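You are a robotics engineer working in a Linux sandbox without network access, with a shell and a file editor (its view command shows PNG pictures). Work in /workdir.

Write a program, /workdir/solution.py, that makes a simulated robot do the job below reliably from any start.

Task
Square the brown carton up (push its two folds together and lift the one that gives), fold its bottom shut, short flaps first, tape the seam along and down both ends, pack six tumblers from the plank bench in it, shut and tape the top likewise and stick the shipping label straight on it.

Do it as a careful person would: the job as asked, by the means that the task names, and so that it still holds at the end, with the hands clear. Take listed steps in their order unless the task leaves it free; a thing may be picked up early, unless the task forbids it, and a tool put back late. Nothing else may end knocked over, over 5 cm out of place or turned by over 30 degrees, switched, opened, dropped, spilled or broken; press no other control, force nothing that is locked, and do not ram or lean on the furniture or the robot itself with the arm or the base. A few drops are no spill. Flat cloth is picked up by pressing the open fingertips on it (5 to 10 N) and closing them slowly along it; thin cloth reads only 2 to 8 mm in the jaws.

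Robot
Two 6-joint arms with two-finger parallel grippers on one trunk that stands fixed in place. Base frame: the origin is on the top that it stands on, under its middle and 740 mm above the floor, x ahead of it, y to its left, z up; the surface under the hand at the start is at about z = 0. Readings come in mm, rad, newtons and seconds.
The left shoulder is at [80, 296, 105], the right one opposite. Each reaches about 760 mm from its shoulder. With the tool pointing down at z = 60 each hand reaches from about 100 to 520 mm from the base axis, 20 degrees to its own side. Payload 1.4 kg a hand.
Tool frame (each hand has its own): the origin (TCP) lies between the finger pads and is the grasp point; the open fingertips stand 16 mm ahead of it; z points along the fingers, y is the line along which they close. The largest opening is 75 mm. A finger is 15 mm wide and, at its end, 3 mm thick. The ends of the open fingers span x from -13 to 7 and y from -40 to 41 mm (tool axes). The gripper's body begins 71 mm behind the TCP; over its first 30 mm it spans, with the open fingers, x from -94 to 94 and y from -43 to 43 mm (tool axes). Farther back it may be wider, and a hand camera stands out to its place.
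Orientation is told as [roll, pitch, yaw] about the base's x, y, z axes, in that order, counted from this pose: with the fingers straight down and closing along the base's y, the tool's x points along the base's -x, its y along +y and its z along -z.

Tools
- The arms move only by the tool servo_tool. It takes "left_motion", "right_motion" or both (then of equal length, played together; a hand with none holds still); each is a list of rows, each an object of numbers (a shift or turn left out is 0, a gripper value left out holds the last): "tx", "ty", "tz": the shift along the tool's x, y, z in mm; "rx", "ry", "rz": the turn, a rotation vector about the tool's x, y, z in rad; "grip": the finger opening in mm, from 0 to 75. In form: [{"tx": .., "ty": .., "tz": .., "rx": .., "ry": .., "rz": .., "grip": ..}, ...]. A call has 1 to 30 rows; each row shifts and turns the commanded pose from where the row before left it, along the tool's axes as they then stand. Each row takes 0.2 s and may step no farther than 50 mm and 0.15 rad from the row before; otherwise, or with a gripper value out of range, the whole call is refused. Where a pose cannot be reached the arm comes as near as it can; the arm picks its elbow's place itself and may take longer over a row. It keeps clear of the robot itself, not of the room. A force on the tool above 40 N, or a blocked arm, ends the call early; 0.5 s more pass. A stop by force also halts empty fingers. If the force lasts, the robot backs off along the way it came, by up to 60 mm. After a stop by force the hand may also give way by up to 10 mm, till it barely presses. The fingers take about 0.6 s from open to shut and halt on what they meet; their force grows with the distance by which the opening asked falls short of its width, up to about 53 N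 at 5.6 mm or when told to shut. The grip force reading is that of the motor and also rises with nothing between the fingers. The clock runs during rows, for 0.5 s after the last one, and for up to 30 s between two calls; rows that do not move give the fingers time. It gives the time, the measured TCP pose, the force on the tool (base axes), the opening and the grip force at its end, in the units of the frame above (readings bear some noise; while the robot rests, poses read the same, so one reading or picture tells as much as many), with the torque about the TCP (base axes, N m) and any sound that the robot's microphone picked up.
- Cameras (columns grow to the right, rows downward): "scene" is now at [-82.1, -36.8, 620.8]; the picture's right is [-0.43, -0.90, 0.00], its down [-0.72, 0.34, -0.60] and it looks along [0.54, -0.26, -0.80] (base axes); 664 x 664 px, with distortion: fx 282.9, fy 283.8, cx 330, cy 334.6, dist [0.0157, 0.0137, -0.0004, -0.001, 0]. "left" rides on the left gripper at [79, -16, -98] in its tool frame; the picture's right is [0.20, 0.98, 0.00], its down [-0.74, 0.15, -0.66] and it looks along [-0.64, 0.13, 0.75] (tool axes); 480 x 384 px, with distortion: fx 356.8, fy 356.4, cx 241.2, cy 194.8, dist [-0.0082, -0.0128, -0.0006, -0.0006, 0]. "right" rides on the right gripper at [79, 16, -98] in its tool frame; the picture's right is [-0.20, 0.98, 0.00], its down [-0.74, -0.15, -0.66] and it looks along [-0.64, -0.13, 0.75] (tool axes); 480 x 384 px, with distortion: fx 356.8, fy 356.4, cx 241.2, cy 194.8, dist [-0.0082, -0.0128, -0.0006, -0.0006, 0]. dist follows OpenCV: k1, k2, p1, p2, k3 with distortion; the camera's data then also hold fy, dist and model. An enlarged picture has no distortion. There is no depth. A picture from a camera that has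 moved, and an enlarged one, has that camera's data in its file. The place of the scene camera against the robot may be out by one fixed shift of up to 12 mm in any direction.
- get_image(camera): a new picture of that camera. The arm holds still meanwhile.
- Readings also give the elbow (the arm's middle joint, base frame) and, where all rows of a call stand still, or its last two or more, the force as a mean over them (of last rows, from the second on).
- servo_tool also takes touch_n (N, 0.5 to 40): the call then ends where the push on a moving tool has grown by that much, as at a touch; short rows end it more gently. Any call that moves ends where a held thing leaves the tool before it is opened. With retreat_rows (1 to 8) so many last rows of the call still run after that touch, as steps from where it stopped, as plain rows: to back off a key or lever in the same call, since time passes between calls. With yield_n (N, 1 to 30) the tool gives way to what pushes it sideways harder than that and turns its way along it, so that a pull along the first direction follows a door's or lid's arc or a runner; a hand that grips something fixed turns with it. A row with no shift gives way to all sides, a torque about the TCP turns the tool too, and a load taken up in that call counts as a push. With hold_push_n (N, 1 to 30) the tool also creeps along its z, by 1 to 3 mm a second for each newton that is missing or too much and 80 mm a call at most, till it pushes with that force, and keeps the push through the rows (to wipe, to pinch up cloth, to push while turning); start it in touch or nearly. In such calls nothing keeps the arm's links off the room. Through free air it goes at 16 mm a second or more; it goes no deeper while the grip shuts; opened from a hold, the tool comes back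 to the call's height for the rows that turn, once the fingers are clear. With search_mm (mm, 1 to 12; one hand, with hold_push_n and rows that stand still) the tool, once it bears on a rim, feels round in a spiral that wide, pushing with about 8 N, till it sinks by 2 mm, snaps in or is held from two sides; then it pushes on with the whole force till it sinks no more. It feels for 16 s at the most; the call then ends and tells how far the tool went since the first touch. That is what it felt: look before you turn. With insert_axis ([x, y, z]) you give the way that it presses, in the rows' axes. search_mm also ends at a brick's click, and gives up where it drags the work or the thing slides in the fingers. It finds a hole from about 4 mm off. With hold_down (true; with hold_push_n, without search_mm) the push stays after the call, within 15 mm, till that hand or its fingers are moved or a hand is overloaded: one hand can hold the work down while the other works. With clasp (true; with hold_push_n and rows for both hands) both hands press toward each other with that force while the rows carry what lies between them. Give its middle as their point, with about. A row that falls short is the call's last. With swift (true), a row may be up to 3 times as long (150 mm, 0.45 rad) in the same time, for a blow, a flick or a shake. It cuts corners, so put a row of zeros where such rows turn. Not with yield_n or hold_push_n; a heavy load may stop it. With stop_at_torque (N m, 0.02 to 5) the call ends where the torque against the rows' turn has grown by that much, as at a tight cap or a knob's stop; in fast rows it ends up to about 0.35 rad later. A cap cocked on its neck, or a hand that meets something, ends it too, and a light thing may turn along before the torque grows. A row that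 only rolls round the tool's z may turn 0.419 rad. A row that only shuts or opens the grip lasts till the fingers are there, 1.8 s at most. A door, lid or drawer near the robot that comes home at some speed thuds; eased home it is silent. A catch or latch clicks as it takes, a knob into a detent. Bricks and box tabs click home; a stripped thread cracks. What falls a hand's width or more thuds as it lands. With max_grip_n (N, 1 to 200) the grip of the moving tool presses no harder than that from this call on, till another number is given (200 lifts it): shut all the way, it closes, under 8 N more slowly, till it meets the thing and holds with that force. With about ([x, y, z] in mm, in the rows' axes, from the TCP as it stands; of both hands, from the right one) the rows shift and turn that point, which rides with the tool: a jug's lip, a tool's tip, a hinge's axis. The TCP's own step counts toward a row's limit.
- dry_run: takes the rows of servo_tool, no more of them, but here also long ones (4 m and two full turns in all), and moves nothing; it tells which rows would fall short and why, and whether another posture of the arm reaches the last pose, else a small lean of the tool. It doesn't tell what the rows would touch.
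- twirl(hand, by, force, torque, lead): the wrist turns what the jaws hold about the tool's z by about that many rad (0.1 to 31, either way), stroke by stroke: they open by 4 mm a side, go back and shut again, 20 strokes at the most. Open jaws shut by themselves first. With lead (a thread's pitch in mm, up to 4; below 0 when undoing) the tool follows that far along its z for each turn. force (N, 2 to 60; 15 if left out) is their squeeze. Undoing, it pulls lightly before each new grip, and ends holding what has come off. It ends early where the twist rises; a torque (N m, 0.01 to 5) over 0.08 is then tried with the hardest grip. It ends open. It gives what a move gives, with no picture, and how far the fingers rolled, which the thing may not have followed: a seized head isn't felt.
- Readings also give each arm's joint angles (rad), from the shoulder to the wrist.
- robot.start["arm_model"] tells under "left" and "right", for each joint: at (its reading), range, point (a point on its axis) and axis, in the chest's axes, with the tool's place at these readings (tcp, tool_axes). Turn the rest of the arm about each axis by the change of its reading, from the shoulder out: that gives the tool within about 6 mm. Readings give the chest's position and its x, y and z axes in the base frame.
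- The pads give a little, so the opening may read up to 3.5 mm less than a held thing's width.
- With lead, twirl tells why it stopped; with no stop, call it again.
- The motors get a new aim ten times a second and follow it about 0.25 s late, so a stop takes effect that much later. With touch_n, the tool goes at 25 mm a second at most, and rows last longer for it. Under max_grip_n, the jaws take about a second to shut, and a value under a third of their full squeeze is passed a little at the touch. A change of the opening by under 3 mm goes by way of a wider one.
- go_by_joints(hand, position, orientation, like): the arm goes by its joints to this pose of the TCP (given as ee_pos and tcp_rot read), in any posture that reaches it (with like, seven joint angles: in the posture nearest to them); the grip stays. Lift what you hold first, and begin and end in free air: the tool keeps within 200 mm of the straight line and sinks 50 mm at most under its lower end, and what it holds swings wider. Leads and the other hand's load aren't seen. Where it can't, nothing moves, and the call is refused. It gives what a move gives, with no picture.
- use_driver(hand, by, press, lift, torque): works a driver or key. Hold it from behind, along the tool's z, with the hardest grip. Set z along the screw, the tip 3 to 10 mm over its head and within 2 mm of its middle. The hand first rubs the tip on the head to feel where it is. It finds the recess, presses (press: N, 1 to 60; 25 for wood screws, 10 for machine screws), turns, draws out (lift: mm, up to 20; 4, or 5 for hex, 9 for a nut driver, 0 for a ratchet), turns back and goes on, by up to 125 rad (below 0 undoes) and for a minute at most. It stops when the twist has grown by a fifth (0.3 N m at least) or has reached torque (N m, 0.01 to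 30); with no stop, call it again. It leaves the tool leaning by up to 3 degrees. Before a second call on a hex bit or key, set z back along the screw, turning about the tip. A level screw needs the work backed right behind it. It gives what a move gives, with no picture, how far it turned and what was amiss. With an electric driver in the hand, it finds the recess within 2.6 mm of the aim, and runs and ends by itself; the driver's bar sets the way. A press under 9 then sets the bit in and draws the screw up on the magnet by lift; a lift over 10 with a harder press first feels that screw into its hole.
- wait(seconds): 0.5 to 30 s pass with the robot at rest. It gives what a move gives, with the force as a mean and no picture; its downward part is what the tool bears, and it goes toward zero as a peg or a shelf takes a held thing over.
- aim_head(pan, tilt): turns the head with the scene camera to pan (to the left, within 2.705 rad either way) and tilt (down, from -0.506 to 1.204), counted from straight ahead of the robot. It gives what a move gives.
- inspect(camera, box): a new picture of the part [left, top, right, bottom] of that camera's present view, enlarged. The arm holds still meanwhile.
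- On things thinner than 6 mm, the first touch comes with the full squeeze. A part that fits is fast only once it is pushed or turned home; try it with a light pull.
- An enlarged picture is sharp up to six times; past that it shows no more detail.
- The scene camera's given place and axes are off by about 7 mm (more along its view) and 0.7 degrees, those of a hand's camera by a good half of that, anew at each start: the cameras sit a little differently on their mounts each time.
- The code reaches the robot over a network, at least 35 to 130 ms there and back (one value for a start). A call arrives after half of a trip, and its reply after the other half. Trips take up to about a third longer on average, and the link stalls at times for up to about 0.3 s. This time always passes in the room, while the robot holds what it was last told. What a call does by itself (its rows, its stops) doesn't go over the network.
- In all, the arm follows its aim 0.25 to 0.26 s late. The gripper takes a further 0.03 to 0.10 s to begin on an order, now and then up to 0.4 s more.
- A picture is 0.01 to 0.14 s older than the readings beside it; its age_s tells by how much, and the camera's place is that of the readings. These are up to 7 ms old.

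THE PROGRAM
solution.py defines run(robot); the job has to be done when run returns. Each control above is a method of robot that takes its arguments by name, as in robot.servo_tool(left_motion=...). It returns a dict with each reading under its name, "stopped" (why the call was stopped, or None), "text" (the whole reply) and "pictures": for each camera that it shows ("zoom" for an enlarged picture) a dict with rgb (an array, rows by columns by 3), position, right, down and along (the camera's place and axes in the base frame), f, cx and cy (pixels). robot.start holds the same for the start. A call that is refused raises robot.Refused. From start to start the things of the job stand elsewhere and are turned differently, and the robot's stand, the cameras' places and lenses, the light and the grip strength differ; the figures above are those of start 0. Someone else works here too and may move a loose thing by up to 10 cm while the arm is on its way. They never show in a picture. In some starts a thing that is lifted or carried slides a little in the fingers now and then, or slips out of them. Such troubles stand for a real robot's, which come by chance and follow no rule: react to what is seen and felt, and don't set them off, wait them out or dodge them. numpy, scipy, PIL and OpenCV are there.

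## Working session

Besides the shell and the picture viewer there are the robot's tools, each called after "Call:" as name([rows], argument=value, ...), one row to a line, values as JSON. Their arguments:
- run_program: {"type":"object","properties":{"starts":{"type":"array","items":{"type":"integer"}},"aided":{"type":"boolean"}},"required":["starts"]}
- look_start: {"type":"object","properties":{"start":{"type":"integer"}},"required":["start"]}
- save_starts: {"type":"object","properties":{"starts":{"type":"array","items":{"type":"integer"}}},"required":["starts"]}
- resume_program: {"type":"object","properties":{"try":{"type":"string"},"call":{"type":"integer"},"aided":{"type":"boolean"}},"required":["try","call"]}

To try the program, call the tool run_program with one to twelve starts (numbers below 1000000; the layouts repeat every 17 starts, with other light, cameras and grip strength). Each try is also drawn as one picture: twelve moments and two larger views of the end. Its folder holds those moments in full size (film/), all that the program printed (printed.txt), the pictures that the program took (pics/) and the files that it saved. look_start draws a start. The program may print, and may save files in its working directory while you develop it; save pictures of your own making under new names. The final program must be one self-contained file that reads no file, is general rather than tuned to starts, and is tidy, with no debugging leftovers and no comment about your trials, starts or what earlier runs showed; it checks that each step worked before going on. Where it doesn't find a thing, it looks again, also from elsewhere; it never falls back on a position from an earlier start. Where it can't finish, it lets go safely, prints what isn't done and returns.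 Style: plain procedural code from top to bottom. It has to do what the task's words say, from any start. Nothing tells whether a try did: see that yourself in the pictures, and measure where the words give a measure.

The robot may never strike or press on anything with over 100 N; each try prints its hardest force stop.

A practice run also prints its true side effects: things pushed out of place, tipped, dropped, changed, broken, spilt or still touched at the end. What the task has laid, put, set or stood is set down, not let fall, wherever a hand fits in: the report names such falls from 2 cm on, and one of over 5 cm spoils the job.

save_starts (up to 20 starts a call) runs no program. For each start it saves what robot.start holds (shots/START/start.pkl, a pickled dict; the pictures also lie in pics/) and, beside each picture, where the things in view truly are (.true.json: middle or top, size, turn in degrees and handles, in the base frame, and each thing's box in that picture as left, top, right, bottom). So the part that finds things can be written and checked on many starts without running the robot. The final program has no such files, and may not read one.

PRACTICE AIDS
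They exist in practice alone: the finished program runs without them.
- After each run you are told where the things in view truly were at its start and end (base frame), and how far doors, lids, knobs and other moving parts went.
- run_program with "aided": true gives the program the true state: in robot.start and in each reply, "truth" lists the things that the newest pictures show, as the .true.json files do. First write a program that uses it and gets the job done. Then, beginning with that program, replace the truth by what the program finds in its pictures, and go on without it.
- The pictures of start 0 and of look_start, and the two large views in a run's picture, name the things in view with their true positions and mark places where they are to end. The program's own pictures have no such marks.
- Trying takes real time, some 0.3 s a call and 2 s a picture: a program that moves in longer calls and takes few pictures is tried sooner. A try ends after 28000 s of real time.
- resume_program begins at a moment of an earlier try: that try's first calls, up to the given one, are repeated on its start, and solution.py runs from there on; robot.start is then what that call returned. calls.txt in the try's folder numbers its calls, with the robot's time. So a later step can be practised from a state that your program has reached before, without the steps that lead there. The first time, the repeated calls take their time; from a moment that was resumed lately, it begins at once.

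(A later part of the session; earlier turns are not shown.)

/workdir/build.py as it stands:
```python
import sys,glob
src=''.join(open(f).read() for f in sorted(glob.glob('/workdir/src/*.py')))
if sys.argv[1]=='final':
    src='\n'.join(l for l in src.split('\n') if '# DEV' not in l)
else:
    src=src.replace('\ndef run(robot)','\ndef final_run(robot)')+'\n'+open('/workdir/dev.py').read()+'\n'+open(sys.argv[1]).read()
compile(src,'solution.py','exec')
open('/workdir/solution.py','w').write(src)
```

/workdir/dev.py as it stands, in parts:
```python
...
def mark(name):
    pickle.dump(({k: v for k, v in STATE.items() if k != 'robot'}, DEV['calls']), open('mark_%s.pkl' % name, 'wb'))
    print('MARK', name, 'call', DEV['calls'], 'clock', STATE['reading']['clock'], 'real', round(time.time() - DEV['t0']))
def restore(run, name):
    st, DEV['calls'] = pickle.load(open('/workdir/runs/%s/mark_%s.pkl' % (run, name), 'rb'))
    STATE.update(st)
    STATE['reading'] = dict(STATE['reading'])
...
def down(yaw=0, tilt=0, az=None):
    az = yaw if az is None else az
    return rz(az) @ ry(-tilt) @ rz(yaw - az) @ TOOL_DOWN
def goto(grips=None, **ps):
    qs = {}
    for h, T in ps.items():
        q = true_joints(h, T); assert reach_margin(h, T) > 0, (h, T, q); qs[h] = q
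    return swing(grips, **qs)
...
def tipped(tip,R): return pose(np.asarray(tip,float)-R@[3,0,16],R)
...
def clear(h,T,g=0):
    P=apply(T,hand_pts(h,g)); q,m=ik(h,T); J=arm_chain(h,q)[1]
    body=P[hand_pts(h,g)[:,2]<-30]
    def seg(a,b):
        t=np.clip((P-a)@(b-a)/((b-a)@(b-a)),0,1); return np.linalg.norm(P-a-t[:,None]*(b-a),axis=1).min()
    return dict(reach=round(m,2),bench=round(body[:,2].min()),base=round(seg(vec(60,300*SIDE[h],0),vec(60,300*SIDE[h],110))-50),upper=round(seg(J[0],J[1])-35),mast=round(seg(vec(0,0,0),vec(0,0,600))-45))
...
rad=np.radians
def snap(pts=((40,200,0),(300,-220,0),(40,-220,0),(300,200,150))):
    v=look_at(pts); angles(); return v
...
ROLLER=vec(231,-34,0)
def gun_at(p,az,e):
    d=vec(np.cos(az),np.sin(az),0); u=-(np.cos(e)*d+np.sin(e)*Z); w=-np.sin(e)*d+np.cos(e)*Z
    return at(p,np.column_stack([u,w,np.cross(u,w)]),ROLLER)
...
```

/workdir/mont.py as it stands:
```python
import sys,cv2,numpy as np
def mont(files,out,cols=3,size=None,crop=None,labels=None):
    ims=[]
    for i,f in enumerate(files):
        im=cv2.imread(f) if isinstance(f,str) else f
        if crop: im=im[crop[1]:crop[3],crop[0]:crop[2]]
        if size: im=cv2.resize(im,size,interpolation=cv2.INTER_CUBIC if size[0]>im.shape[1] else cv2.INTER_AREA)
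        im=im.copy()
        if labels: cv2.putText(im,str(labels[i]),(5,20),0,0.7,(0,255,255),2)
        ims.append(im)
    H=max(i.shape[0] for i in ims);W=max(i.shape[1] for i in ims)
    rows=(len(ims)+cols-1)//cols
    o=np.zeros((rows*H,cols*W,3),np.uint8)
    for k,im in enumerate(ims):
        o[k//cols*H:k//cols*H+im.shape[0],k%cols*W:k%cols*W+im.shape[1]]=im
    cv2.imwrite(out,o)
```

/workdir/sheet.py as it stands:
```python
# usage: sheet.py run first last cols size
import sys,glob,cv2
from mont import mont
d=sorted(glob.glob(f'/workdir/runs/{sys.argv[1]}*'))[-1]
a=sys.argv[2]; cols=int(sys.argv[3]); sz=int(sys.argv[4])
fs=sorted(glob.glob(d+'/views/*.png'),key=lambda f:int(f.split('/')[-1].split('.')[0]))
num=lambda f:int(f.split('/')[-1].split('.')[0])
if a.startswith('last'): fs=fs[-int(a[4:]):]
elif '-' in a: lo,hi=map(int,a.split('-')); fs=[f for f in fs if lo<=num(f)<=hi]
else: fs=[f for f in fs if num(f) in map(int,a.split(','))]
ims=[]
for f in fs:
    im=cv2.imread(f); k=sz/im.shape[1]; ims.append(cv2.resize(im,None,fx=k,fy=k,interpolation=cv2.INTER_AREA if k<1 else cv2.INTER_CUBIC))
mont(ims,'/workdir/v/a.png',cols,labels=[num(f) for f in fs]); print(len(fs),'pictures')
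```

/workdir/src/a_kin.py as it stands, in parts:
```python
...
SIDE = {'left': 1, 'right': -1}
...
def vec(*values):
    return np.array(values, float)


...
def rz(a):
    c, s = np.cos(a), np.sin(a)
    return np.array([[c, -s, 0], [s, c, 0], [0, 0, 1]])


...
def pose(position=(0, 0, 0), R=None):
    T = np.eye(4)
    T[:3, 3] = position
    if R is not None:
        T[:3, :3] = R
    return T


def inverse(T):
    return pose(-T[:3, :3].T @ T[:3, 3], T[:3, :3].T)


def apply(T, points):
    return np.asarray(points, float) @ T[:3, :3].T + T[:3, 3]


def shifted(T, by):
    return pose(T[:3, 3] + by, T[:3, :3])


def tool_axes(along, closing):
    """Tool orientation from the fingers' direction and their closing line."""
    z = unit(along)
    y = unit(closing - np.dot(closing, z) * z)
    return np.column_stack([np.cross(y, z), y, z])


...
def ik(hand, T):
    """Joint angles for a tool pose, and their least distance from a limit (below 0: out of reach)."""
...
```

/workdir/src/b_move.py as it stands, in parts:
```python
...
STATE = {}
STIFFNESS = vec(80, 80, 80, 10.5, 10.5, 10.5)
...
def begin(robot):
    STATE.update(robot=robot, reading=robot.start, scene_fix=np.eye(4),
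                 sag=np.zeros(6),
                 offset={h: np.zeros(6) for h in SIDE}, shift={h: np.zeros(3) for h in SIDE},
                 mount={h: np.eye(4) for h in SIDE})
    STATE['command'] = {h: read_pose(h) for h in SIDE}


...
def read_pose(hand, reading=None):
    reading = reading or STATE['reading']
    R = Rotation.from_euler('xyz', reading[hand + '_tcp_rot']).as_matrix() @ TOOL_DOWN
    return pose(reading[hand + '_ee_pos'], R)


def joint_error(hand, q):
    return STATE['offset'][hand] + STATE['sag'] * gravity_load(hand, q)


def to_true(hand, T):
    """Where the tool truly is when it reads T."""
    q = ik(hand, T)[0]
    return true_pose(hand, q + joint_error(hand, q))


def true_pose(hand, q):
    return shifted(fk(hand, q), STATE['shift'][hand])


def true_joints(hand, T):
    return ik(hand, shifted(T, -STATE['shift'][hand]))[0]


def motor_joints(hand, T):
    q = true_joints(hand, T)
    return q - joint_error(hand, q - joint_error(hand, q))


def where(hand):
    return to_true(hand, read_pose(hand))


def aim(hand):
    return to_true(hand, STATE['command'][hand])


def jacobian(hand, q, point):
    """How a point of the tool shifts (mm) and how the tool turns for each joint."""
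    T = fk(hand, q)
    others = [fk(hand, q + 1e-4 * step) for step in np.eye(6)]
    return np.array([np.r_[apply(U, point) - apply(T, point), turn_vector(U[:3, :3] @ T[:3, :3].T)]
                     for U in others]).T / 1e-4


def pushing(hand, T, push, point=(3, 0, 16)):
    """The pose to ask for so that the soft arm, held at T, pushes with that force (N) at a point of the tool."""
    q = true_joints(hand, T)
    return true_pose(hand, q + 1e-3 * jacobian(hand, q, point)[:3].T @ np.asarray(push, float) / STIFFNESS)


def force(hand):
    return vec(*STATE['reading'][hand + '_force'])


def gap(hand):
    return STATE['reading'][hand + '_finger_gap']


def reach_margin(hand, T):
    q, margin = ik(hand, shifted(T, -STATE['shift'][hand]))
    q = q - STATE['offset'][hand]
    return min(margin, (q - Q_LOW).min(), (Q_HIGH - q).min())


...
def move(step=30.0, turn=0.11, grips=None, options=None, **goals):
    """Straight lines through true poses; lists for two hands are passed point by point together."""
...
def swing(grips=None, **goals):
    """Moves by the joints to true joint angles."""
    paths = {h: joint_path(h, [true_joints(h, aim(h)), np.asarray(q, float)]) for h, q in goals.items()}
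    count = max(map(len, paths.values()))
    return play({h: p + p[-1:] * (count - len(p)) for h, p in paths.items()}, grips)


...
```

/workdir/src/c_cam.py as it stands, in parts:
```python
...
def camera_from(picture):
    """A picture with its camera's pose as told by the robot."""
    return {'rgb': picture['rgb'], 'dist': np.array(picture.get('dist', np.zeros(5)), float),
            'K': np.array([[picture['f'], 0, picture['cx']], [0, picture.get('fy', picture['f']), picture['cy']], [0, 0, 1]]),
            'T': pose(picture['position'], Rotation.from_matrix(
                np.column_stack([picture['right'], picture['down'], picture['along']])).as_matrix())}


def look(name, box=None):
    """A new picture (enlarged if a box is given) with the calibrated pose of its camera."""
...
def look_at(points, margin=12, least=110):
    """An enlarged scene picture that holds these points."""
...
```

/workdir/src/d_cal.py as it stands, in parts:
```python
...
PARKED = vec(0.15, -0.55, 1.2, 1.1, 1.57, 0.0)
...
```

View /workdir/v/a.png

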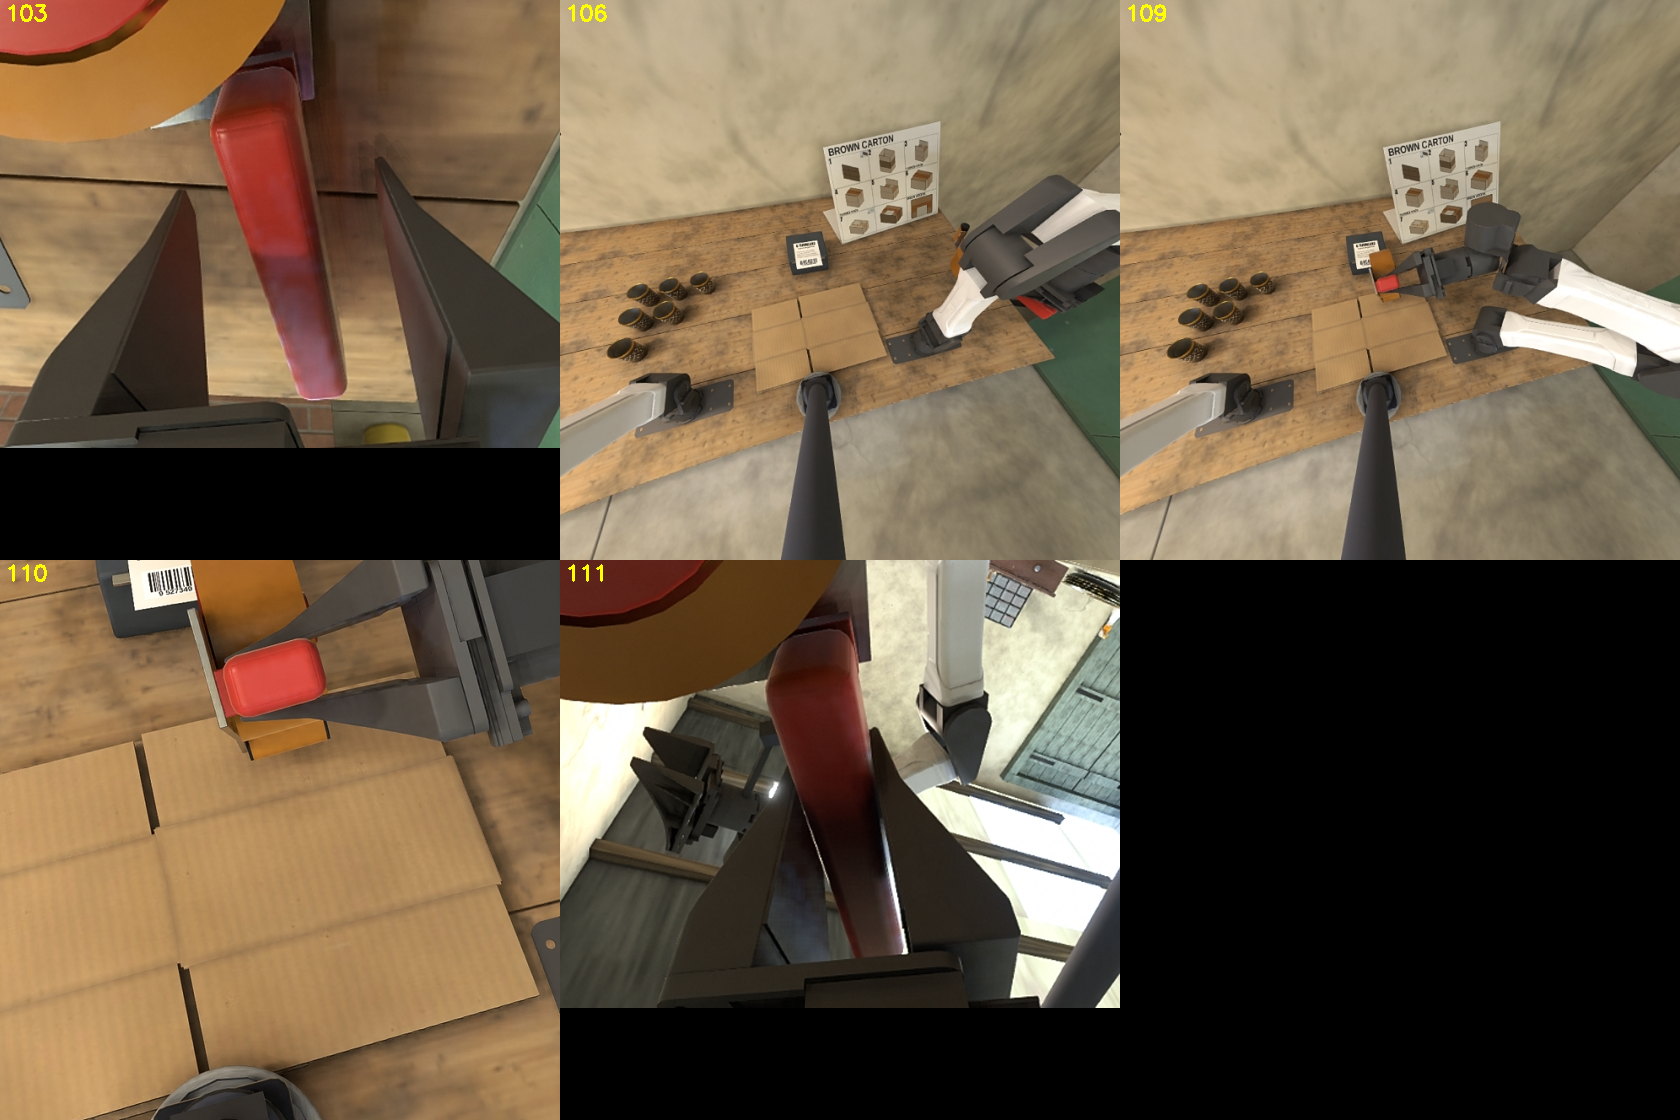

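```bash
cd /workdir; python3 - <<'E'
s=open('src/b_move.py').read()
s=s.replace('''    return q - joint_error(hand, q - joint_error(hand, q))
''','''    return q - joint_error(hand, q - joint_error(hand, q)) + load_lead(hand, q)


def load_lead(hand, q):
    """How far the motors' aims must lead for the joints to bear what the hand carries."""
    weight, centre = STATE['load'][hand]
    return 1e-3 * weight * jacobian(hand, q, centre)[2] / STIFFNESS if weight else np.zeros(6)
''')
s=s.replace('''    return to_true(hand, STATE['command'][hand])
''','''    told = ik(hand, STATE['command'][hand])[0]
    q = told + joint_error(hand, told)
    for _ in range(3):
        read = told - load_lead(hand, q)
        q = read + joint_error(hand, read)
    return true_pose(hand, q)
''')
s=s.replace("sag=np.zeros(6),","sag=np.zeros(6), load={h: (0, None) for h in SIDE},")
open('src/b_move.py','w').write(s)
E
cat >> dev.py <<'E'
def gunpose(): return where('right')@inverse(STATE['grip'])
def gshow(tag=''):
    G=gunpose(); print(tag,'roller',apply(G,ROLLER).round(1),'elev',np.degrees(np.arcsin(-G[2,0])).round(1),'lean',np.degrees(np.arcsin(G[2,2])).round(1),'F',force('right'),'gap',gap('right'),[l for l in STATE['reading']['text'].split('\n') if 'sound' in l or 'heard' in l])
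def gun_cmd(p,az,e,F=(0,0,0)):
    return pushing('right',gun_at(p,az,rad(e))@STATE['grip'],F,apply(inverse(STATE['grip']),ROLLER))
def eye(h,p,target,roll=0):
    """tool pose whose camera sits at p and looks at target; best roll"""
    M=inverse(read_pose(h))@camera_from(STATE['start_pics'][h])['T'] if 0 else CAM_IN_TOOL[h]
    best=None
    for r in np.arange(-3.1,3.1,0.1):
        T=pose(p,tool_axes(np.asarray(target,float)-p,Z+1e-3)@rz(r))@inverse(M); m=reach_margin(h,T); c=clear(h,T,0)
        sc=min(m,0.4)+0.002*T[2,3] if c['bench']>25 and c['base']>30 and c['upper']>30 and c['mast']>0 and T[2,3]>40 and m>0.05 else -9
        if best is None or sc>best[0]: best=(sc,T)
    assert best[0]>-9
    return best[1]
CAM_IN_TOOL={h:pose((79,-16*s,-98),Rotation.from_matrix(np.array([[0.2*s,0.98,0],[-0.74,0.15*s,-0.66],[-0.64,0.13*s,0.75]]).T).as_matrix()) for h,s in SIDE.items()}
E
cat > e.py <<'E'
def experiment():
    restore('021_start2','lifted')
    STATE['load']={'left':(0,None),'right':(3.6,apply(inverse(STATE['grip']),(105,10,0)))}
    swing(right=[-0.4,-0.1,1.3,1.0,1.57,true_joints('right',aim('right'))[5]])
    az=np.pi; y=-60
    goto({'left':40},right=gun_cmd((260,y,80),az,50),left=tipped((190,110,60),down(rad(-50),0.2))); gshow()
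    move(left=pushing('left',tipped((190,110,14),down(rad(-50),0.2)),(0,0,-12)),step=10)
    def pics(): 
        look_at([[80,-20,0],[300,-120,0],[200,-60,120]]); look('left')
    move(right=gun_cmd((260,y,24),az,50),step=10); gshow()
    move(right=gun_cmd((260,y,24),az,50,(0,0,-6)),step=5); gshow(); pics(); print(STATE['reading']['text'])
    mark('pressed')
    for x in (220,180,140):
        move(right=gun_cmd((x,y,24),az,50,(0,0,-6)),step=8); gshow()
    pics(); print([t for t in STATE['truth'] if 'tape' in t['name']])
    mark('pulled')
    for e in (70,90,110,125,140):
        move(right=gun_cmd((150,y,24),az,e,(0,0,-3)),step=8,turn=0.06); gshow(e); pics()
E
python3 build.py e.py
```

```text
(no output)
```

Call:
resume_program(try="021_start2", call=106, aided=true)

```text
start 2: the program ran to its end; ended at 230 s after 27 calls; force stops 0; side effects: carton left is still touched; tape gun is still touched; picture: runs/022_start2/film.png
truly, at the start (base frame, mm): tumbler middle [269.0, 6.0, 29.0], turned -106.0 degrees; brown carton inside top [144.0, -153.0, 74.0], turned -86.0 degrees; tumbler middle [337.0, 95.0, 29.0], turned -98.0 degrees; tumbler middle [184.0, 84.0, 29.0], turned -82.0 degrees; tumbler middle [309.0, 208.0, 29.0], turned -109.0 degrees; tumbler middle [212.0, 179.0, 29.0], turned -66.0 degrees; tumbler middle [186.0, 9.0, 29.0], turned -96.0 degrees; shipping label middle [384.0, -43.0, 75.0], turned -92.0 degrees; brown carton back top flap middle [275.0, -283.0, 11.0], turned to 0.0 degrees (shut 90.0, open 0.0); carton leaflet middle [591.0, -367.0, 133.0], turned -81.0 degrees; brown carton back wall middle [194.0, -289.0, 11.0], turned to 178.0 degrees (shut 90.0, open 0.0); brown carton front top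 flap middle [264.0, -143.0, 2.0], turned to 0.0 degrees (shut 90.0, open 0.0); brown carton left top flap middle [258.0, -114.0, 8.0], turned to 0.0 degrees (shut 90.0, open 0.0); label feeder middle [417.0, -45.0, 38.0], turned -92.0 degrees; red tape gun middle [173.0, -487.0, 29.0], turned 15.0 degrees; brown carton left wall middle [181.0, -120.0, 8.0], turned to 2.0 degrees (shut 90.0, open 0.0)
truly, at the end (base frame, mm): brown carton middle [162.0, 50.0, 2.0], turned -89.0 degrees; brown carton inside top [122.0, 49.0, 74.0], turned -89.0 degrees; tumbler middle [301.0, 434.0, 29.0], turned 2.0 degrees; tumbler middle [217.0, 434.0, 29.0], turned -21.0 degrees; tumbler middle [300.0, 357.0, 29.0], turned -37.0 degrees; shipping label middle [384.0, -43.0, 75.0], turned -92.0 degrees; brown carton left wall middle [161.0, 80.0, 8.0], turned to 2.0 degrees (shut 90.0, open 0.0); brown carton left top flap middle [239.0, 82.0, 8.0], turned to 0.0 degrees (shut 90.0, open 0.0); red tape gun middle [293.0, -59.0, 98.0], turned 179.0 degrees; brown carton front top flap middle [243.0, 52.0, 2.0], turned to 0.1 degrees (shut 90.0, open 0.0); brown carton left bottom flap middle [84.0, 78.0, 8.0], turned to 0.0 degrees (shut 90.0, open 0.0); brown carton front bottom flap middle [81.0, 48.0, 2.0], turned to 0.1 degrees (shut 90.0, open 0.0); label feeder middle [417.0, -45.0, 38.0], turned -92.0 degrees; brown carton back top flap middle [246.0, -88.0, 10.0], turned to 0.8 degrees (shut 90.0, open 0.0); brown carton back wall middle [165.0, -90.0, 10.0], turned to 178.0 degrees (shut 90.0, open 0.0); brown carton back bottom flap middle [84.0, -92.0, 11.0], turned to 0.0 degrees (shut 90.0, open 0.0)
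truly, parts that move: brown carton back top flap turns from 90 (shut) to 0 (open) degrees: 0 at the start, 0 to 0.8 on the way, 0.8 at the end; brown carton back wall turns from 90 (shut) to 0 (open) degrees: 178 at the start, 178 to 178 on the way, 178 at the end; brown carton front top flap turns from 90 (shut) to 0 (open) degrees: 0 at the start, 0 to 0.1 on the way, 0.1 at the end; brown carton left top flap turns from 90 (shut) to 0 (open) degrees: 0 at the start, 0 to 0 on the way, 0 at the end; brown carton left wall turns from 90 (shut) to 0 (open) degrees: 2 at the start, 2 to 2 on the way, 2 at the end; brown carton back bottom flap turns from 90 (shut) to 0 (open) degrees: 0 at the start, 0 to 0 on the way, 0 at the end; brown carton left bottom flap turns from 90 (shut) to 0 (open) degrees: 0 at the start, 0 to 0 on the way, 0 at the end; brown carton front bottom flap turns from 90 (shut) to 0 (open) degrees: 0.1 at the start, 0.1 to 0.1 on the way, 0.1 at the end
 roller [253.7 -65.1  70.7] elev 51.8 lean 1.4 F [ 1.5 -0.8 -1.9] gap 21.9 []
 roller [259.5 -59.8  26.4] elev 50.3 lean 0.1 F [-0.2  3.6 -1. ] gap 21.9 []
 roller [256.2 -63.4  19.7] elev 51.0 lean 0.7 F [-2.4  0.7  4.1] gap 21.9 []
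clock: 210.6
left_ee_pos: [166.4, 94.5, 35.7]
left_tcp_rot: [-0.045, -0.281, -0.845]
left_force: [-0.1, 0.3, 10.1]
left_torque: [0.14, 0.26, -0.03]
left_finger_gap: 39.4
left_grip_force: 0.1
left_joint angles: [1.066, -0.197, 0.0, 2.354, 0.702, 1.588, 0.211]
left_elbow: [45.5, 329.9, 361.4]
right_ee_pos: [156.7, -62.3, 201.6]
right_tcp_rot: [-1.538, -0.911, 3.128]
right_force: [-2.4, 0.7, 4.1]
right_torque: [-0.15, -0.46, -0.02]
right_finger_gap: 21.9
right_grip_force: 56.6
right_joint angles: [0.789, -1.166, 0.0, 2.847, -0.082, 0.778, -0.679]
right_elbow: [-97.5, -460.0, 209.6]
right joints allow a turn about the tool's z of: [2.793, -1.222]
chest position: [-0.1, 0.1, 105.0]
chest axes: [[1.0, 0.0, 0.0001], [0.0, 1.0, 0.0], [-0.0001, 0.0, 1.0]]
head pan, tilt: [-0.248, 0.998]
MARK pressed call 113 clock 210.6 real 34
 roller [221.5 -62.6  21. ] elev 50.1 lean 0.6 F [4.3 0.6 3.4] gap 21.9 []
 roller [184.1 -63.7  22.3] elev 49.7 lean 0.6 F [3.2 0.8 0.8] gap 21.9 []
 roller [146.3 -64.1  22.9] elev 49.2 lean 0.8 F [ 2.4 -0.7  3.9] gap 21.9 []
[{'name': 'red tape gun', 'centre': [96.0, -62.0, 164.0], 'size': [307.0, 125.0, 58.0], 'yaw': -1.0, 'tilt': 90, 'foot_top_z': [7.0, 320.0], 'handles': [[21.0, -61.0, 222.0]]}]
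MARK pulled call 118 clock 216.0 real 44
70 roller [148.4 -59.6  23.4] elev 69.9 lean 0.1 F [-2.6  0.5 -2.1] gap 21.9 []
90 roller [153.4 -59.7  24.7] elev 89.3 lean -0.0 F [-2.4  0.5 -0.2] gap 21.9 []
110 roller [147.5 -60.3  23.6] elev 69.3 lean 0.6 F [-2.3 -0.2 -0.1] gap 21.9 []
125 roller [146.8 -58.3  22.3] elev 54.4 lean 0.4 F [ 1.8  1.3 -4.4] gap 21.9 []
140 roller [154.4 -57.6  34.7] elev 42.8 lean -0.8 F [-3.4 -0.5  9.7] gap 21.9 []
MARK end call 133 clock 229.4 real 72
```

```bash
cd /workdir; python3 sheet.py 022 last14 4 450
```

```text
14 pictures
```

View /workdir/v/a.png

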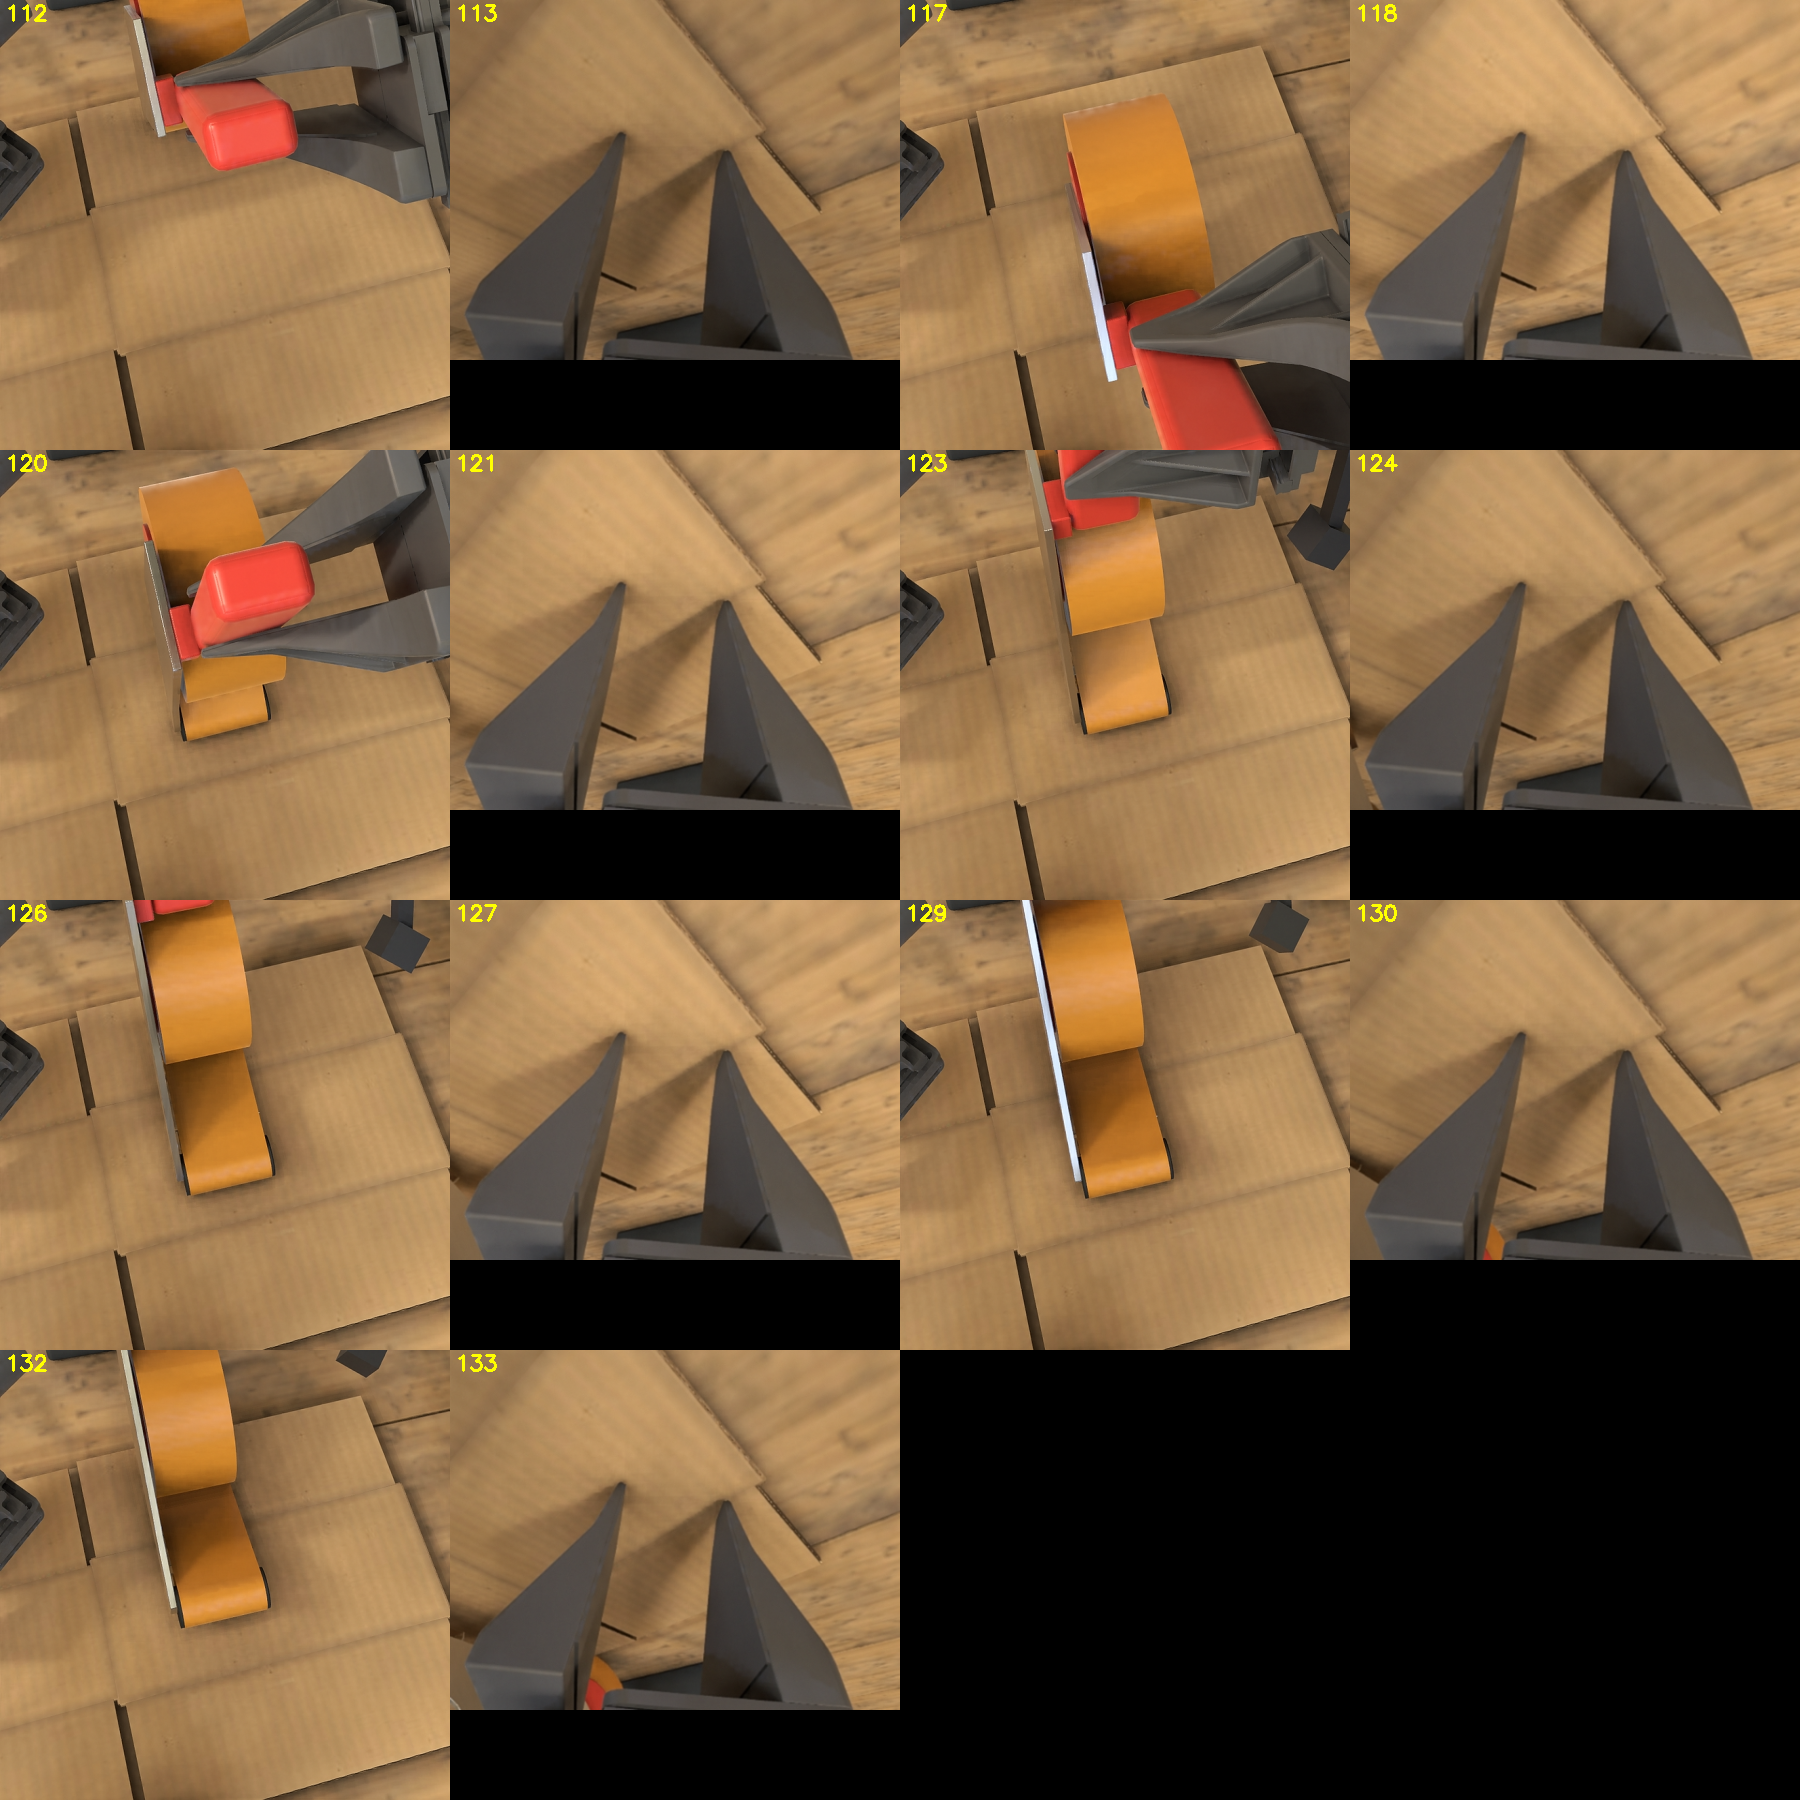

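```bash
cd /workdir; cat > e.py <<'E'
def experiment():
    restore('022_start2','pulled')
    az=np.pi; y=-60
    move(left=shifted(aim('left'),80*Z))
    goto({'left':75},left=eye('left',vec(230,130,170),(200,-60,20)))
    look('left'); print([t['name'] for t in STATE['truth']])
    move(right=gun_cmd((140,y,50),az,50),step=8); gshow(); look('left')
    move(right=gun_cmd((140,y,100),az,50),step=8); gshow(); look('left')
    move(right=gun_cmd((140,y-60,100),az,80),step=8); gshow(); look('left'); snap()
E
python3 build.py e.py
```

```text
(no output)
```

Call:
resume_program(try="022_start2", call=118, aided=true)

```text
start 2: the program ran to its end; ended at 230 s after 10 calls; force stops 0; side effects: tape gun is still touched; picture: runs/023_start2/film.png
truly, at the start (base frame, mm): tumbler middle [269.0, 6.0, 29.0], turned -106.0 degrees; brown carton inside top [144.0, -153.0, 74.0], turned -86.0 degrees; tumbler middle [337.0, 95.0, 29.0], turned -98.0 degrees; tumbler middle [184.0, 84.0, 29.0], turned -82.0 degrees; tumbler middle [309.0, 208.0, 29.0], turned -109.0 degrees; tumbler middle [212.0, 179.0, 29.0], turned -66.0 degrees; tumbler middle [186.0, 9.0, 29.0], turned -96.0 degrees; shipping label middle [384.0, -43.0, 75.0], turned -92.0 degrees; brown carton back top flap middle [275.0, -283.0, 11.0], turned to 0.0 degrees (shut 90.0, open 0.0); carton leaflet middle [591.0, -367.0, 133.0], turned -81.0 degrees; brown carton back wall middle [194.0, -289.0, 11.0], turned to 178.0 degrees (shut 90.0, open 0.0); brown carton front top flap middle [264.0, -143.0, 2.0], turned to 0.0 degrees (shut 90.0, open 0.0); brown carton left top flap middle [258.0, -114.0, 8.0], turned to 0.0 degrees (shut 90.0, open 0.0); label feeder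 middle [417.0, -45.0, 38.0], turned -92.0 degrees; red tape gun middle [173.0, -487.0, 29.0], turned 15.0 degrees; brown carton left wall middle [181.0, -120.0, 8.0], turned to 2.0 degrees (shut 90.0, open 0.0)
truly, at the end (base frame, mm): brown carton middle [162.0, 50.0, 2.0], turned -89.0 degrees; tumbler middle [378.0, 433.0, 29.0], turned -65.0 degrees; tumbler middle [301.0, 434.0, 29.0], turned 2.0 degrees; tumbler middle [379.0, 356.0, 29.0], turned -12.0 degrees; tumbler middle [300.0, 357.0, 29.0], turned -37.0 degrees; tumbler middle [381.0, 277.0, 29.0], turned -33.0 degrees; shipping label middle [384.0, -43.0, 75.0], turned -92.0 degrees; brown carton front top flap middle [243.0, 52.0, 2.0], turned to 0.1 degrees (shut 90.0, open 0.0); red tape gun middle [167.0, -120.0, 246.0], turned 6.0 degrees; brown carton left top flap middle [239.0, 82.0, 8.0], turned to 0.0 degrees (shut 90.0, open 0.0); brown carton left wall middle [161.0, 80.0, 8.0], turned to 2.0 degrees (shut 90.0, open 0.0); brown carton back top flap middle [246.0, -88.0, 10.0], turned to 0.5 degrees (shut 90.0, open 0.0); brown carton back wall middle [165.0, -90.0, 11.0], turned to 178.0 degrees (shut 90.0, open 0.0); brown carton left bottom flap middle [84.0, 78.0, 8.0], turned to 0.0 degrees (shut 90.0, open 0.0); brown carton front bottom flap middle [81.0, 48.0, 2.0], turned to 0.1 degrees (shut 90.0, open 0.0); brown carton back bottom flap middle [84.0, -92.0, 11.0], turned to 0.0 degrees (shut 90.0, open 0.0)
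truly, parts that move: brown carton back top flap turns from 90 (shut) to 0 (open) degrees: 0 at the start, 0 to 0.5 on the way, 0.5 at the end; brown carton back wall turns from 90 (shut) to 0 (open) degrees: 178 at the start, 178 to 178 on the way, 178 at the end; brown carton front top flap turns from 90 (shut) to 0 (open) degrees: 0 at the start, 0 to 0.1 on the way, 0.1 at the end; brown carton left top flap turns from 90 (shut) to 0 (open) degrees: 0 at the start, 0 to 0 on the way, 0 at the end; brown carton left wall turns from 90 (shut) to 0 (open) degrees: 2 at the start, 2 to 2 on the way, 2 at the end; brown carton back bottom flap turns from 90 (shut) to 0 (open) degrees: 0 at the start, 0 to 0 on the way, 0 at the end; brown carton left bottom flap turns from 90 (shut) to 0 (open) degrees: 0 at the start, 0 to 0 on the way, 0 at the end; brown carton front bottom flap turns from 90 (shut) to 0 (open) degrees: 0.1 at the start, 0.1 to 0.1 on the way, 0.1 at the end
['tumbler', 'brown carton inside', 'tumbler', 'tumbler', 'tumbler', 'tumbler', 'tumbler', 'shipping label', 'brown carton front top flap', 'red tape gun', 'brown carton left top flap', 'brown carton left wall', 'brown carton back top flap', 'brown carton back wall', 'brown carton left bottom flap', 'brown carton front bottom flap']
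 roller [137.4 -60.9  45.3] elev 50.7 lean 0.9 F [ 0.2 -0.8 -6.5] gap 21.8 []
 roller [137.  -60.   95.1] elev 50.8 lean 0.6 F [ 0.5  0.5 -7.4] gap 21.8 []
 roller [ 135.8 -119.1   97.9] elev 81.1 lean 0.1 F [-1.   1.1 -2.3] gap 21.8 []
   C=([162,50,2.0],-89,0) Ft=0.1 I=([122,49,74.0],-89,None) K=178.0 Kt=0.5 L=2.0 Lb=0.0 Lt=0.0
MARK end call 128 clock 229.8 real 54
```

```bash
cd /workdir; python3 sheet.py 023 last14 3 520
```

```text
5 pictures
```

View /workdir/v/a.png

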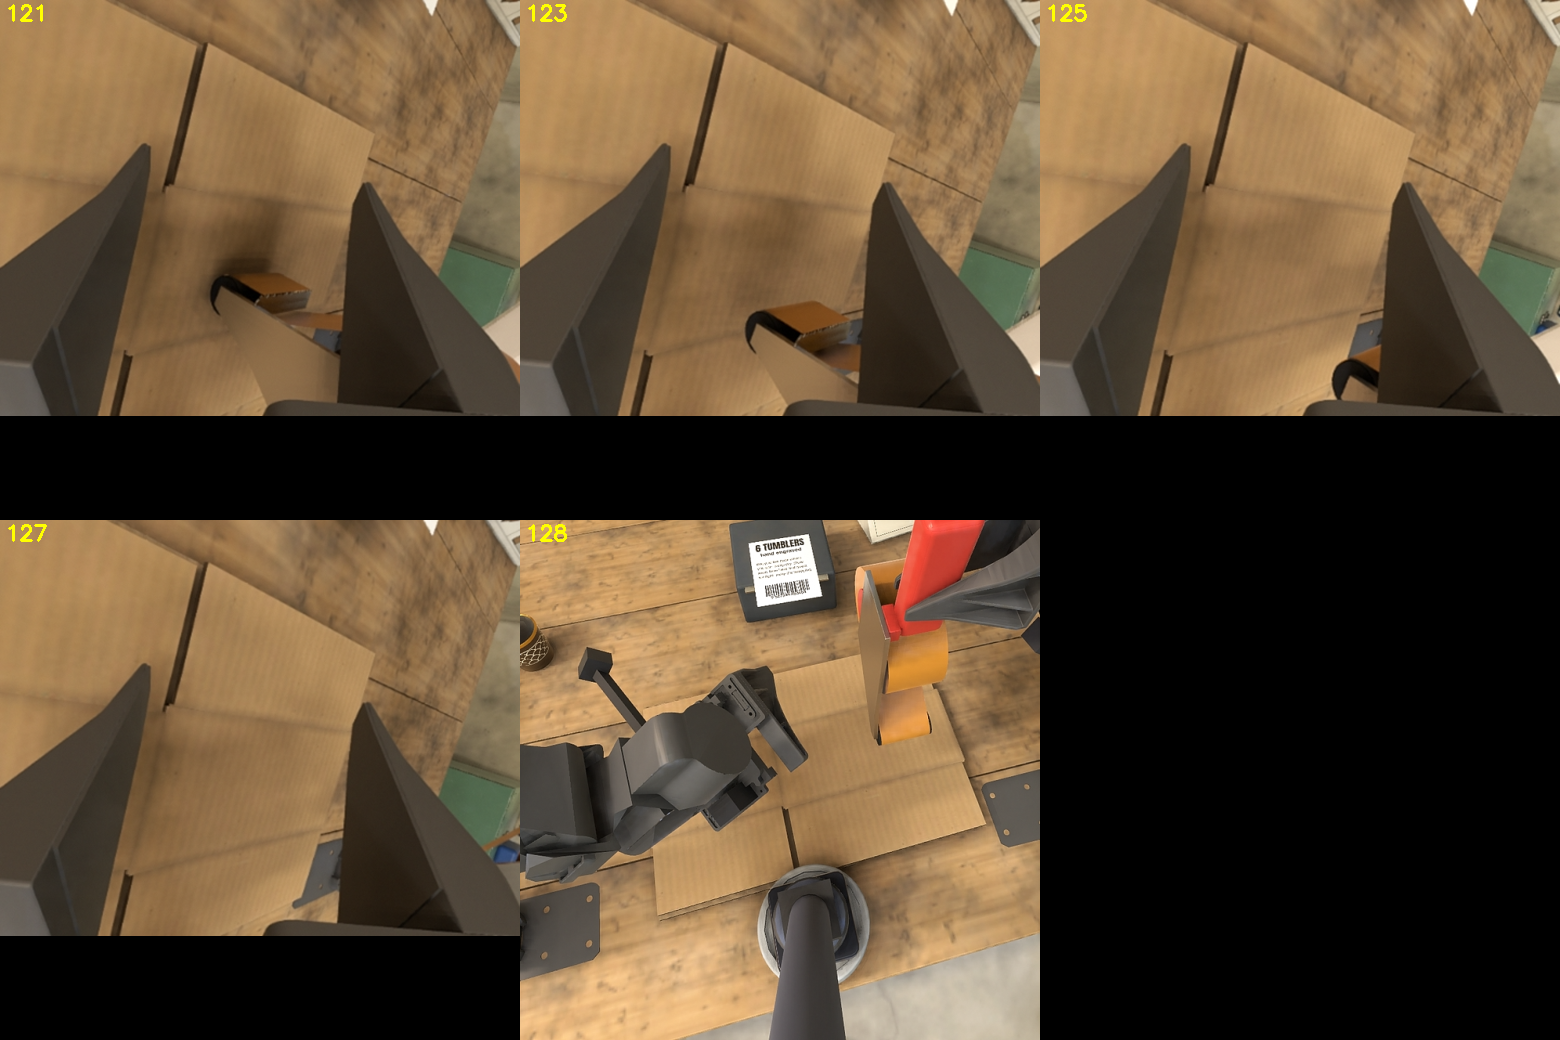

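```bash
cd /workdir; cat > e.py <<'E'
def experiment():
    restore('022_start2','pulled')
    az=np.pi
    move(left=shifted(aim('left'),80*Z)); swing(left=PARKED)
    move(right=gun_cmd((160,-60,50),az,60),step=12)
    def stroke(x0,x1,y,e,F):
        move(right=gun_cmd((x0,y,50),az,e),step=20)
        move(right=[gun_cmd((x0,y,21),az,e),gun_cmd((x0,y,21),az,e,(0,0,-F))],step=8); gshow('down')
        move(right=gun_cmd((x1,y,21),az,e,(0,0,-F)),step=6); gshow('end')
        move(right=[gun_cmd((x1,y,21),az,e),gun_cmd((x1,y,60),az,e)],step=8); gshow('up')
        move(right=gun_cmd((x1+10,y,60),az,100),step=8); snap()
    stroke(170,125,80,65,7)
    stroke(170,125,80,65,18)
    stroke(160,205,80,65,10)
    stroke(170,125,80,122,10)
    stroke(260,210,80,25,10)
E
python3 build.py e.py
```

```text
(no output)
```

Call:
resume_program(try="022_start2", call=118, aided=true)

```text
start 2: the program ran to its end; ended at 301 s after 34 calls; force stops 0; side effects: tape gun is still touched; picture: runs/024_start2/film.png
truly, at the start (base frame, mm): tumbler middle [269.0, 6.0, 29.0], turned -106.0 degrees; brown carton inside top [144.0, -153.0, 74.0], turned -86.0 degrees; tumbler middle [337.0, 95.0, 29.0], turned -98.0 degrees; tumbler middle [184.0, 84.0, 29.0], turned -82.0 degrees; tumbler middle [309.0, 208.0, 29.0], turned -109.0 degrees; tumbler middle [212.0, 179.0, 29.0], turned -66.0 degrees; tumbler middle [186.0, 9.0, 29.0], turned -96.0 degrees; shipping label middle [384.0, -43.0, 75.0], turned -92.0 degrees; brown carton back top flap middle [275.0, -283.0, 11.0], turned to 0.0 degrees (shut 90.0, open 0.0); carton leaflet middle [591.0, -367.0, 133.0], turned -81.0 degrees; brown carton back wall middle [194.0, -289.0, 11.0], turned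 to 178.0 degrees (shut 90.0, open 0.0); brown carton front top flap middle [264.0, -143.0, 2.0], turned to 0.0 degrees (shut 90.0, open 0.0); brown carton left top flap middle [258.0, -114.0, 8.0], turned to 0.0 degrees (shut 90.0, open 0.0); label feeder middle [417.0, -45.0, 38.0], turned -92.0 degrees; red tape gun middle [173.0, -487.0, 29.0], turned 15.0 degrees; brown carton left wall middle [181.0, -120.0, 8.0], turned to 2.0 degrees (shut 90.0, open 0.0)
truly, at the end (base frame, mm): brown carton middle [162.0, 50.0, 2.0], turned -89.0 degrees; tumbler middle [378.0, 433.0, 29.0], turned -65.0 degrees; brown carton inside top [122.0, 49.0, 74.0], turned -89.0 degrees; tumbler middle [301.0, 434.0, 29.0], turned 2.0 degrees; tumbler middle [217.0, 434.0, 29.0], turned -21.0 degrees; tumbler middle [379.0, 356.0, 29.0], turned -12.0 degrees; tumbler middle [300.0, 357.0, 29.0], turned -37.0 degrees; tumbler middle [381.0, 277.0, 29.0], turned -33.0 degrees; shipping label middle [384.0, -43.0, 75.0], turned -92.0 degrees; red tape gun middle [288.0, 75.0, 219.0], turned 167.0 degrees; brown carton left top flap middle [239.0, 82.0, 8.0], turned to 0.4 degrees (shut 90.0, open 0.0); brown carton front top flap middle [243.0, 52.0, 2.0], turned to 0.0 degrees (shut 90.0, open 0.0); brown carton left wall middle [161.0, 80.0, 8.0], turned to 2.0 degrees (shut 90.0, open 0.0); label feeder middle [417.0, -45.0, 38.0], turned -92.0 degrees; brown carton back top flap middle [246.0, -88.0, 10.0], turned to 0.5 degrees (shut 90.0, open 0.0); brown carton left bottom flap middle [84.0, 78.0, 8.0], turned to 0.0 degrees (shut 90.0, open 0.0)
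truly, parts that move: brown carton back top flap turns from 90 (shut) to 0 (open) degrees: 0 at the start, 0 to 0.5 on the way, 0.5 at the end; brown carton back wall turns from 90 (shut) to 0 (open) degrees: 178 at the start, 178 to 178 on the way, 178 at the end; brown carton front top flap turns from 90 (shut) to 0 (open) degrees: 0 at the start, 0 to 0.1 on the way, 0 at the end; brown carton left top flap turns from 90 (shut) to 0 (open) degrees: 0 at the start, 0 to 0.4 on the way, 0.4 at the end; brown carton left wall turns from 90 (shut) to 0 (open) degrees: 2 at the start, 2 to 2 on the way, 2 at the end; brown carton left bottom flap turns from 90 (shut) to 0 (open) degrees: 0 at the start, 0 to 0 on the way, 0 at the end; brown carton front bottom flap turns from 90 (shut) to 0 (open) degrees: 0.1 at the start, 0.1 to 0.1 on the way, 0.1 at the end; brown carton back bottom flap turns from 90 (shut) to 0 (open) degrees: 0 at the start, 0 to 0 on the way, 0 at the end
down roller [167.9  79.5  21.3] elev 65.4 lean 0.3 F [-1.8 -1.7  5.5] gap 21.9 []
end roller [133.1  79.6  22.5] elev 64.3 lean 0.2 F [ 2.4 -0.7  3.8] gap 21.9 []
up roller [124.9  76.3  50.5] elev 65.1 lean 1.5 F [ 1.2 -1.4 -7.2] gap 21.9 []
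   C=([162,50,2.0],-89,0) Fb=0.1 Ft=0.1 I=([122,49,74.0],-89,None) K=178.0 Kb=0.0 Kt=0.5 L=2.0 Lb=0.0 Lt=0.0
   STOP ['stopped in row 27 (right hand): the arm was blocked; the commanded pose is now the measured one']
down roller [167.9  81.5  21.6] elev 65.3 lean 0.0 F [ 0.6 -0.8  1.1] gap 21.9 []
   STOP ['stopped in row 26 (right hand): the arm was blocked; the commanded pose is now the measured one']
end roller [148.6  67.8  22.1] elev 61.9 lean 1.2 F [0.9 0.  0.9] gap 21.9 []
up roller [118.   65.7  41.7] elev 66.0 lean 3.4 F [-0.3  0.1 -6.8] gap 21.9 []
   C=([162,50,2.0],-89,0) Fb=0.1 Ft=0.1 I=([122,49,74.0],-89,None) K=178.0 Kb=0.0 Kt=0.5 L=2.0 Lb=0.0 Lt=0.0
down roller [150.1  72.6  17.2] elev 66.3 lean 1.0 F [ 0.5 -0.9  8.8] gap 21.9 []
end roller [187.1  77.1  17.4] elev 66.9 lean 0.5 F [-1.7 -1.1  7.4] gap 21.9 []
up roller [196.   66.3  37.6] elev 66.6 lean 3.9 F [-1.3  0.4 -4.1] gap 21.9 []
   C=([162,50,2.0],-89,0) Fb=0.1 Ft=0.1 I=([122,49,74.0],-89,None) K=178.0 Kt=0.5 L=2.0 Lb=0.0 Lt=0.0
down roller [162.7  71.5  16.5] elev 56.7 lean 1.6 F [0.7 0.  8.7] gap 21.9 []
end roller [120.2  72.9  17.2] elev 56.4 lean 1.4 F [3.3 1.3 5.7] gap 21.9 []
up roller [116.4  68.1  46. ] elev 55.7 lean 3.0 F [ 0.7  0.3 -5.8] gap 21.9 []
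   C=([162,50,2.0],-89,0) Fb=0.1 Ft=0.1 I=([122,49,74.0],-89,None) K=178.0 Kb=0.0 Kt=0.5 L=2.0 Lb=0.0 Lt=0.0
   STOP ["right hand out of reach, approached as far as the arm can: row 2 (row 2: the arm would meet the robot's body; short by 6.0 mm and 0.0 rad)"]
down roller [252.3  73.4  33.3] elev 27.8 lean -0.1 F [  6.2 -13.7   2.1] gap 21.9 []
   STOP ["right hand out of reach, approached as far as the arm can: row 1 (row 1: the arm would meet the robot's body; short by 6.0 mm and 0.017 rad)"]
end roller [252.3  73.4  33.3] elev 27.8 lean -0.1 F [  6.6 -13.1   2.7] gap 21.9 []
   STOP ["right hand out of reach, approached as far as the arm can: row 1 (row 1: the arm would meet the robot's body; short by 7.0 mm and 0.017 rad)"]
up roller [252.3  73.4  33.3] elev 27.8 lean -0.1 F [  6.5 -12.    1.3] gap 21.9 []
   C=([162,50,2.0],-89,0) Fb=0.1 Ft=0.0 I=([122,49,74.0],-89,None) K=178.0 Kt=0.5 L=2.0 Lb=0.0 Lt=0.4
MARK end call 152 clock 300.8 real 133
```

```bash
cd /workdir; python3 sheet.py 024 last14 3 500
```

```text
5 pictures
```

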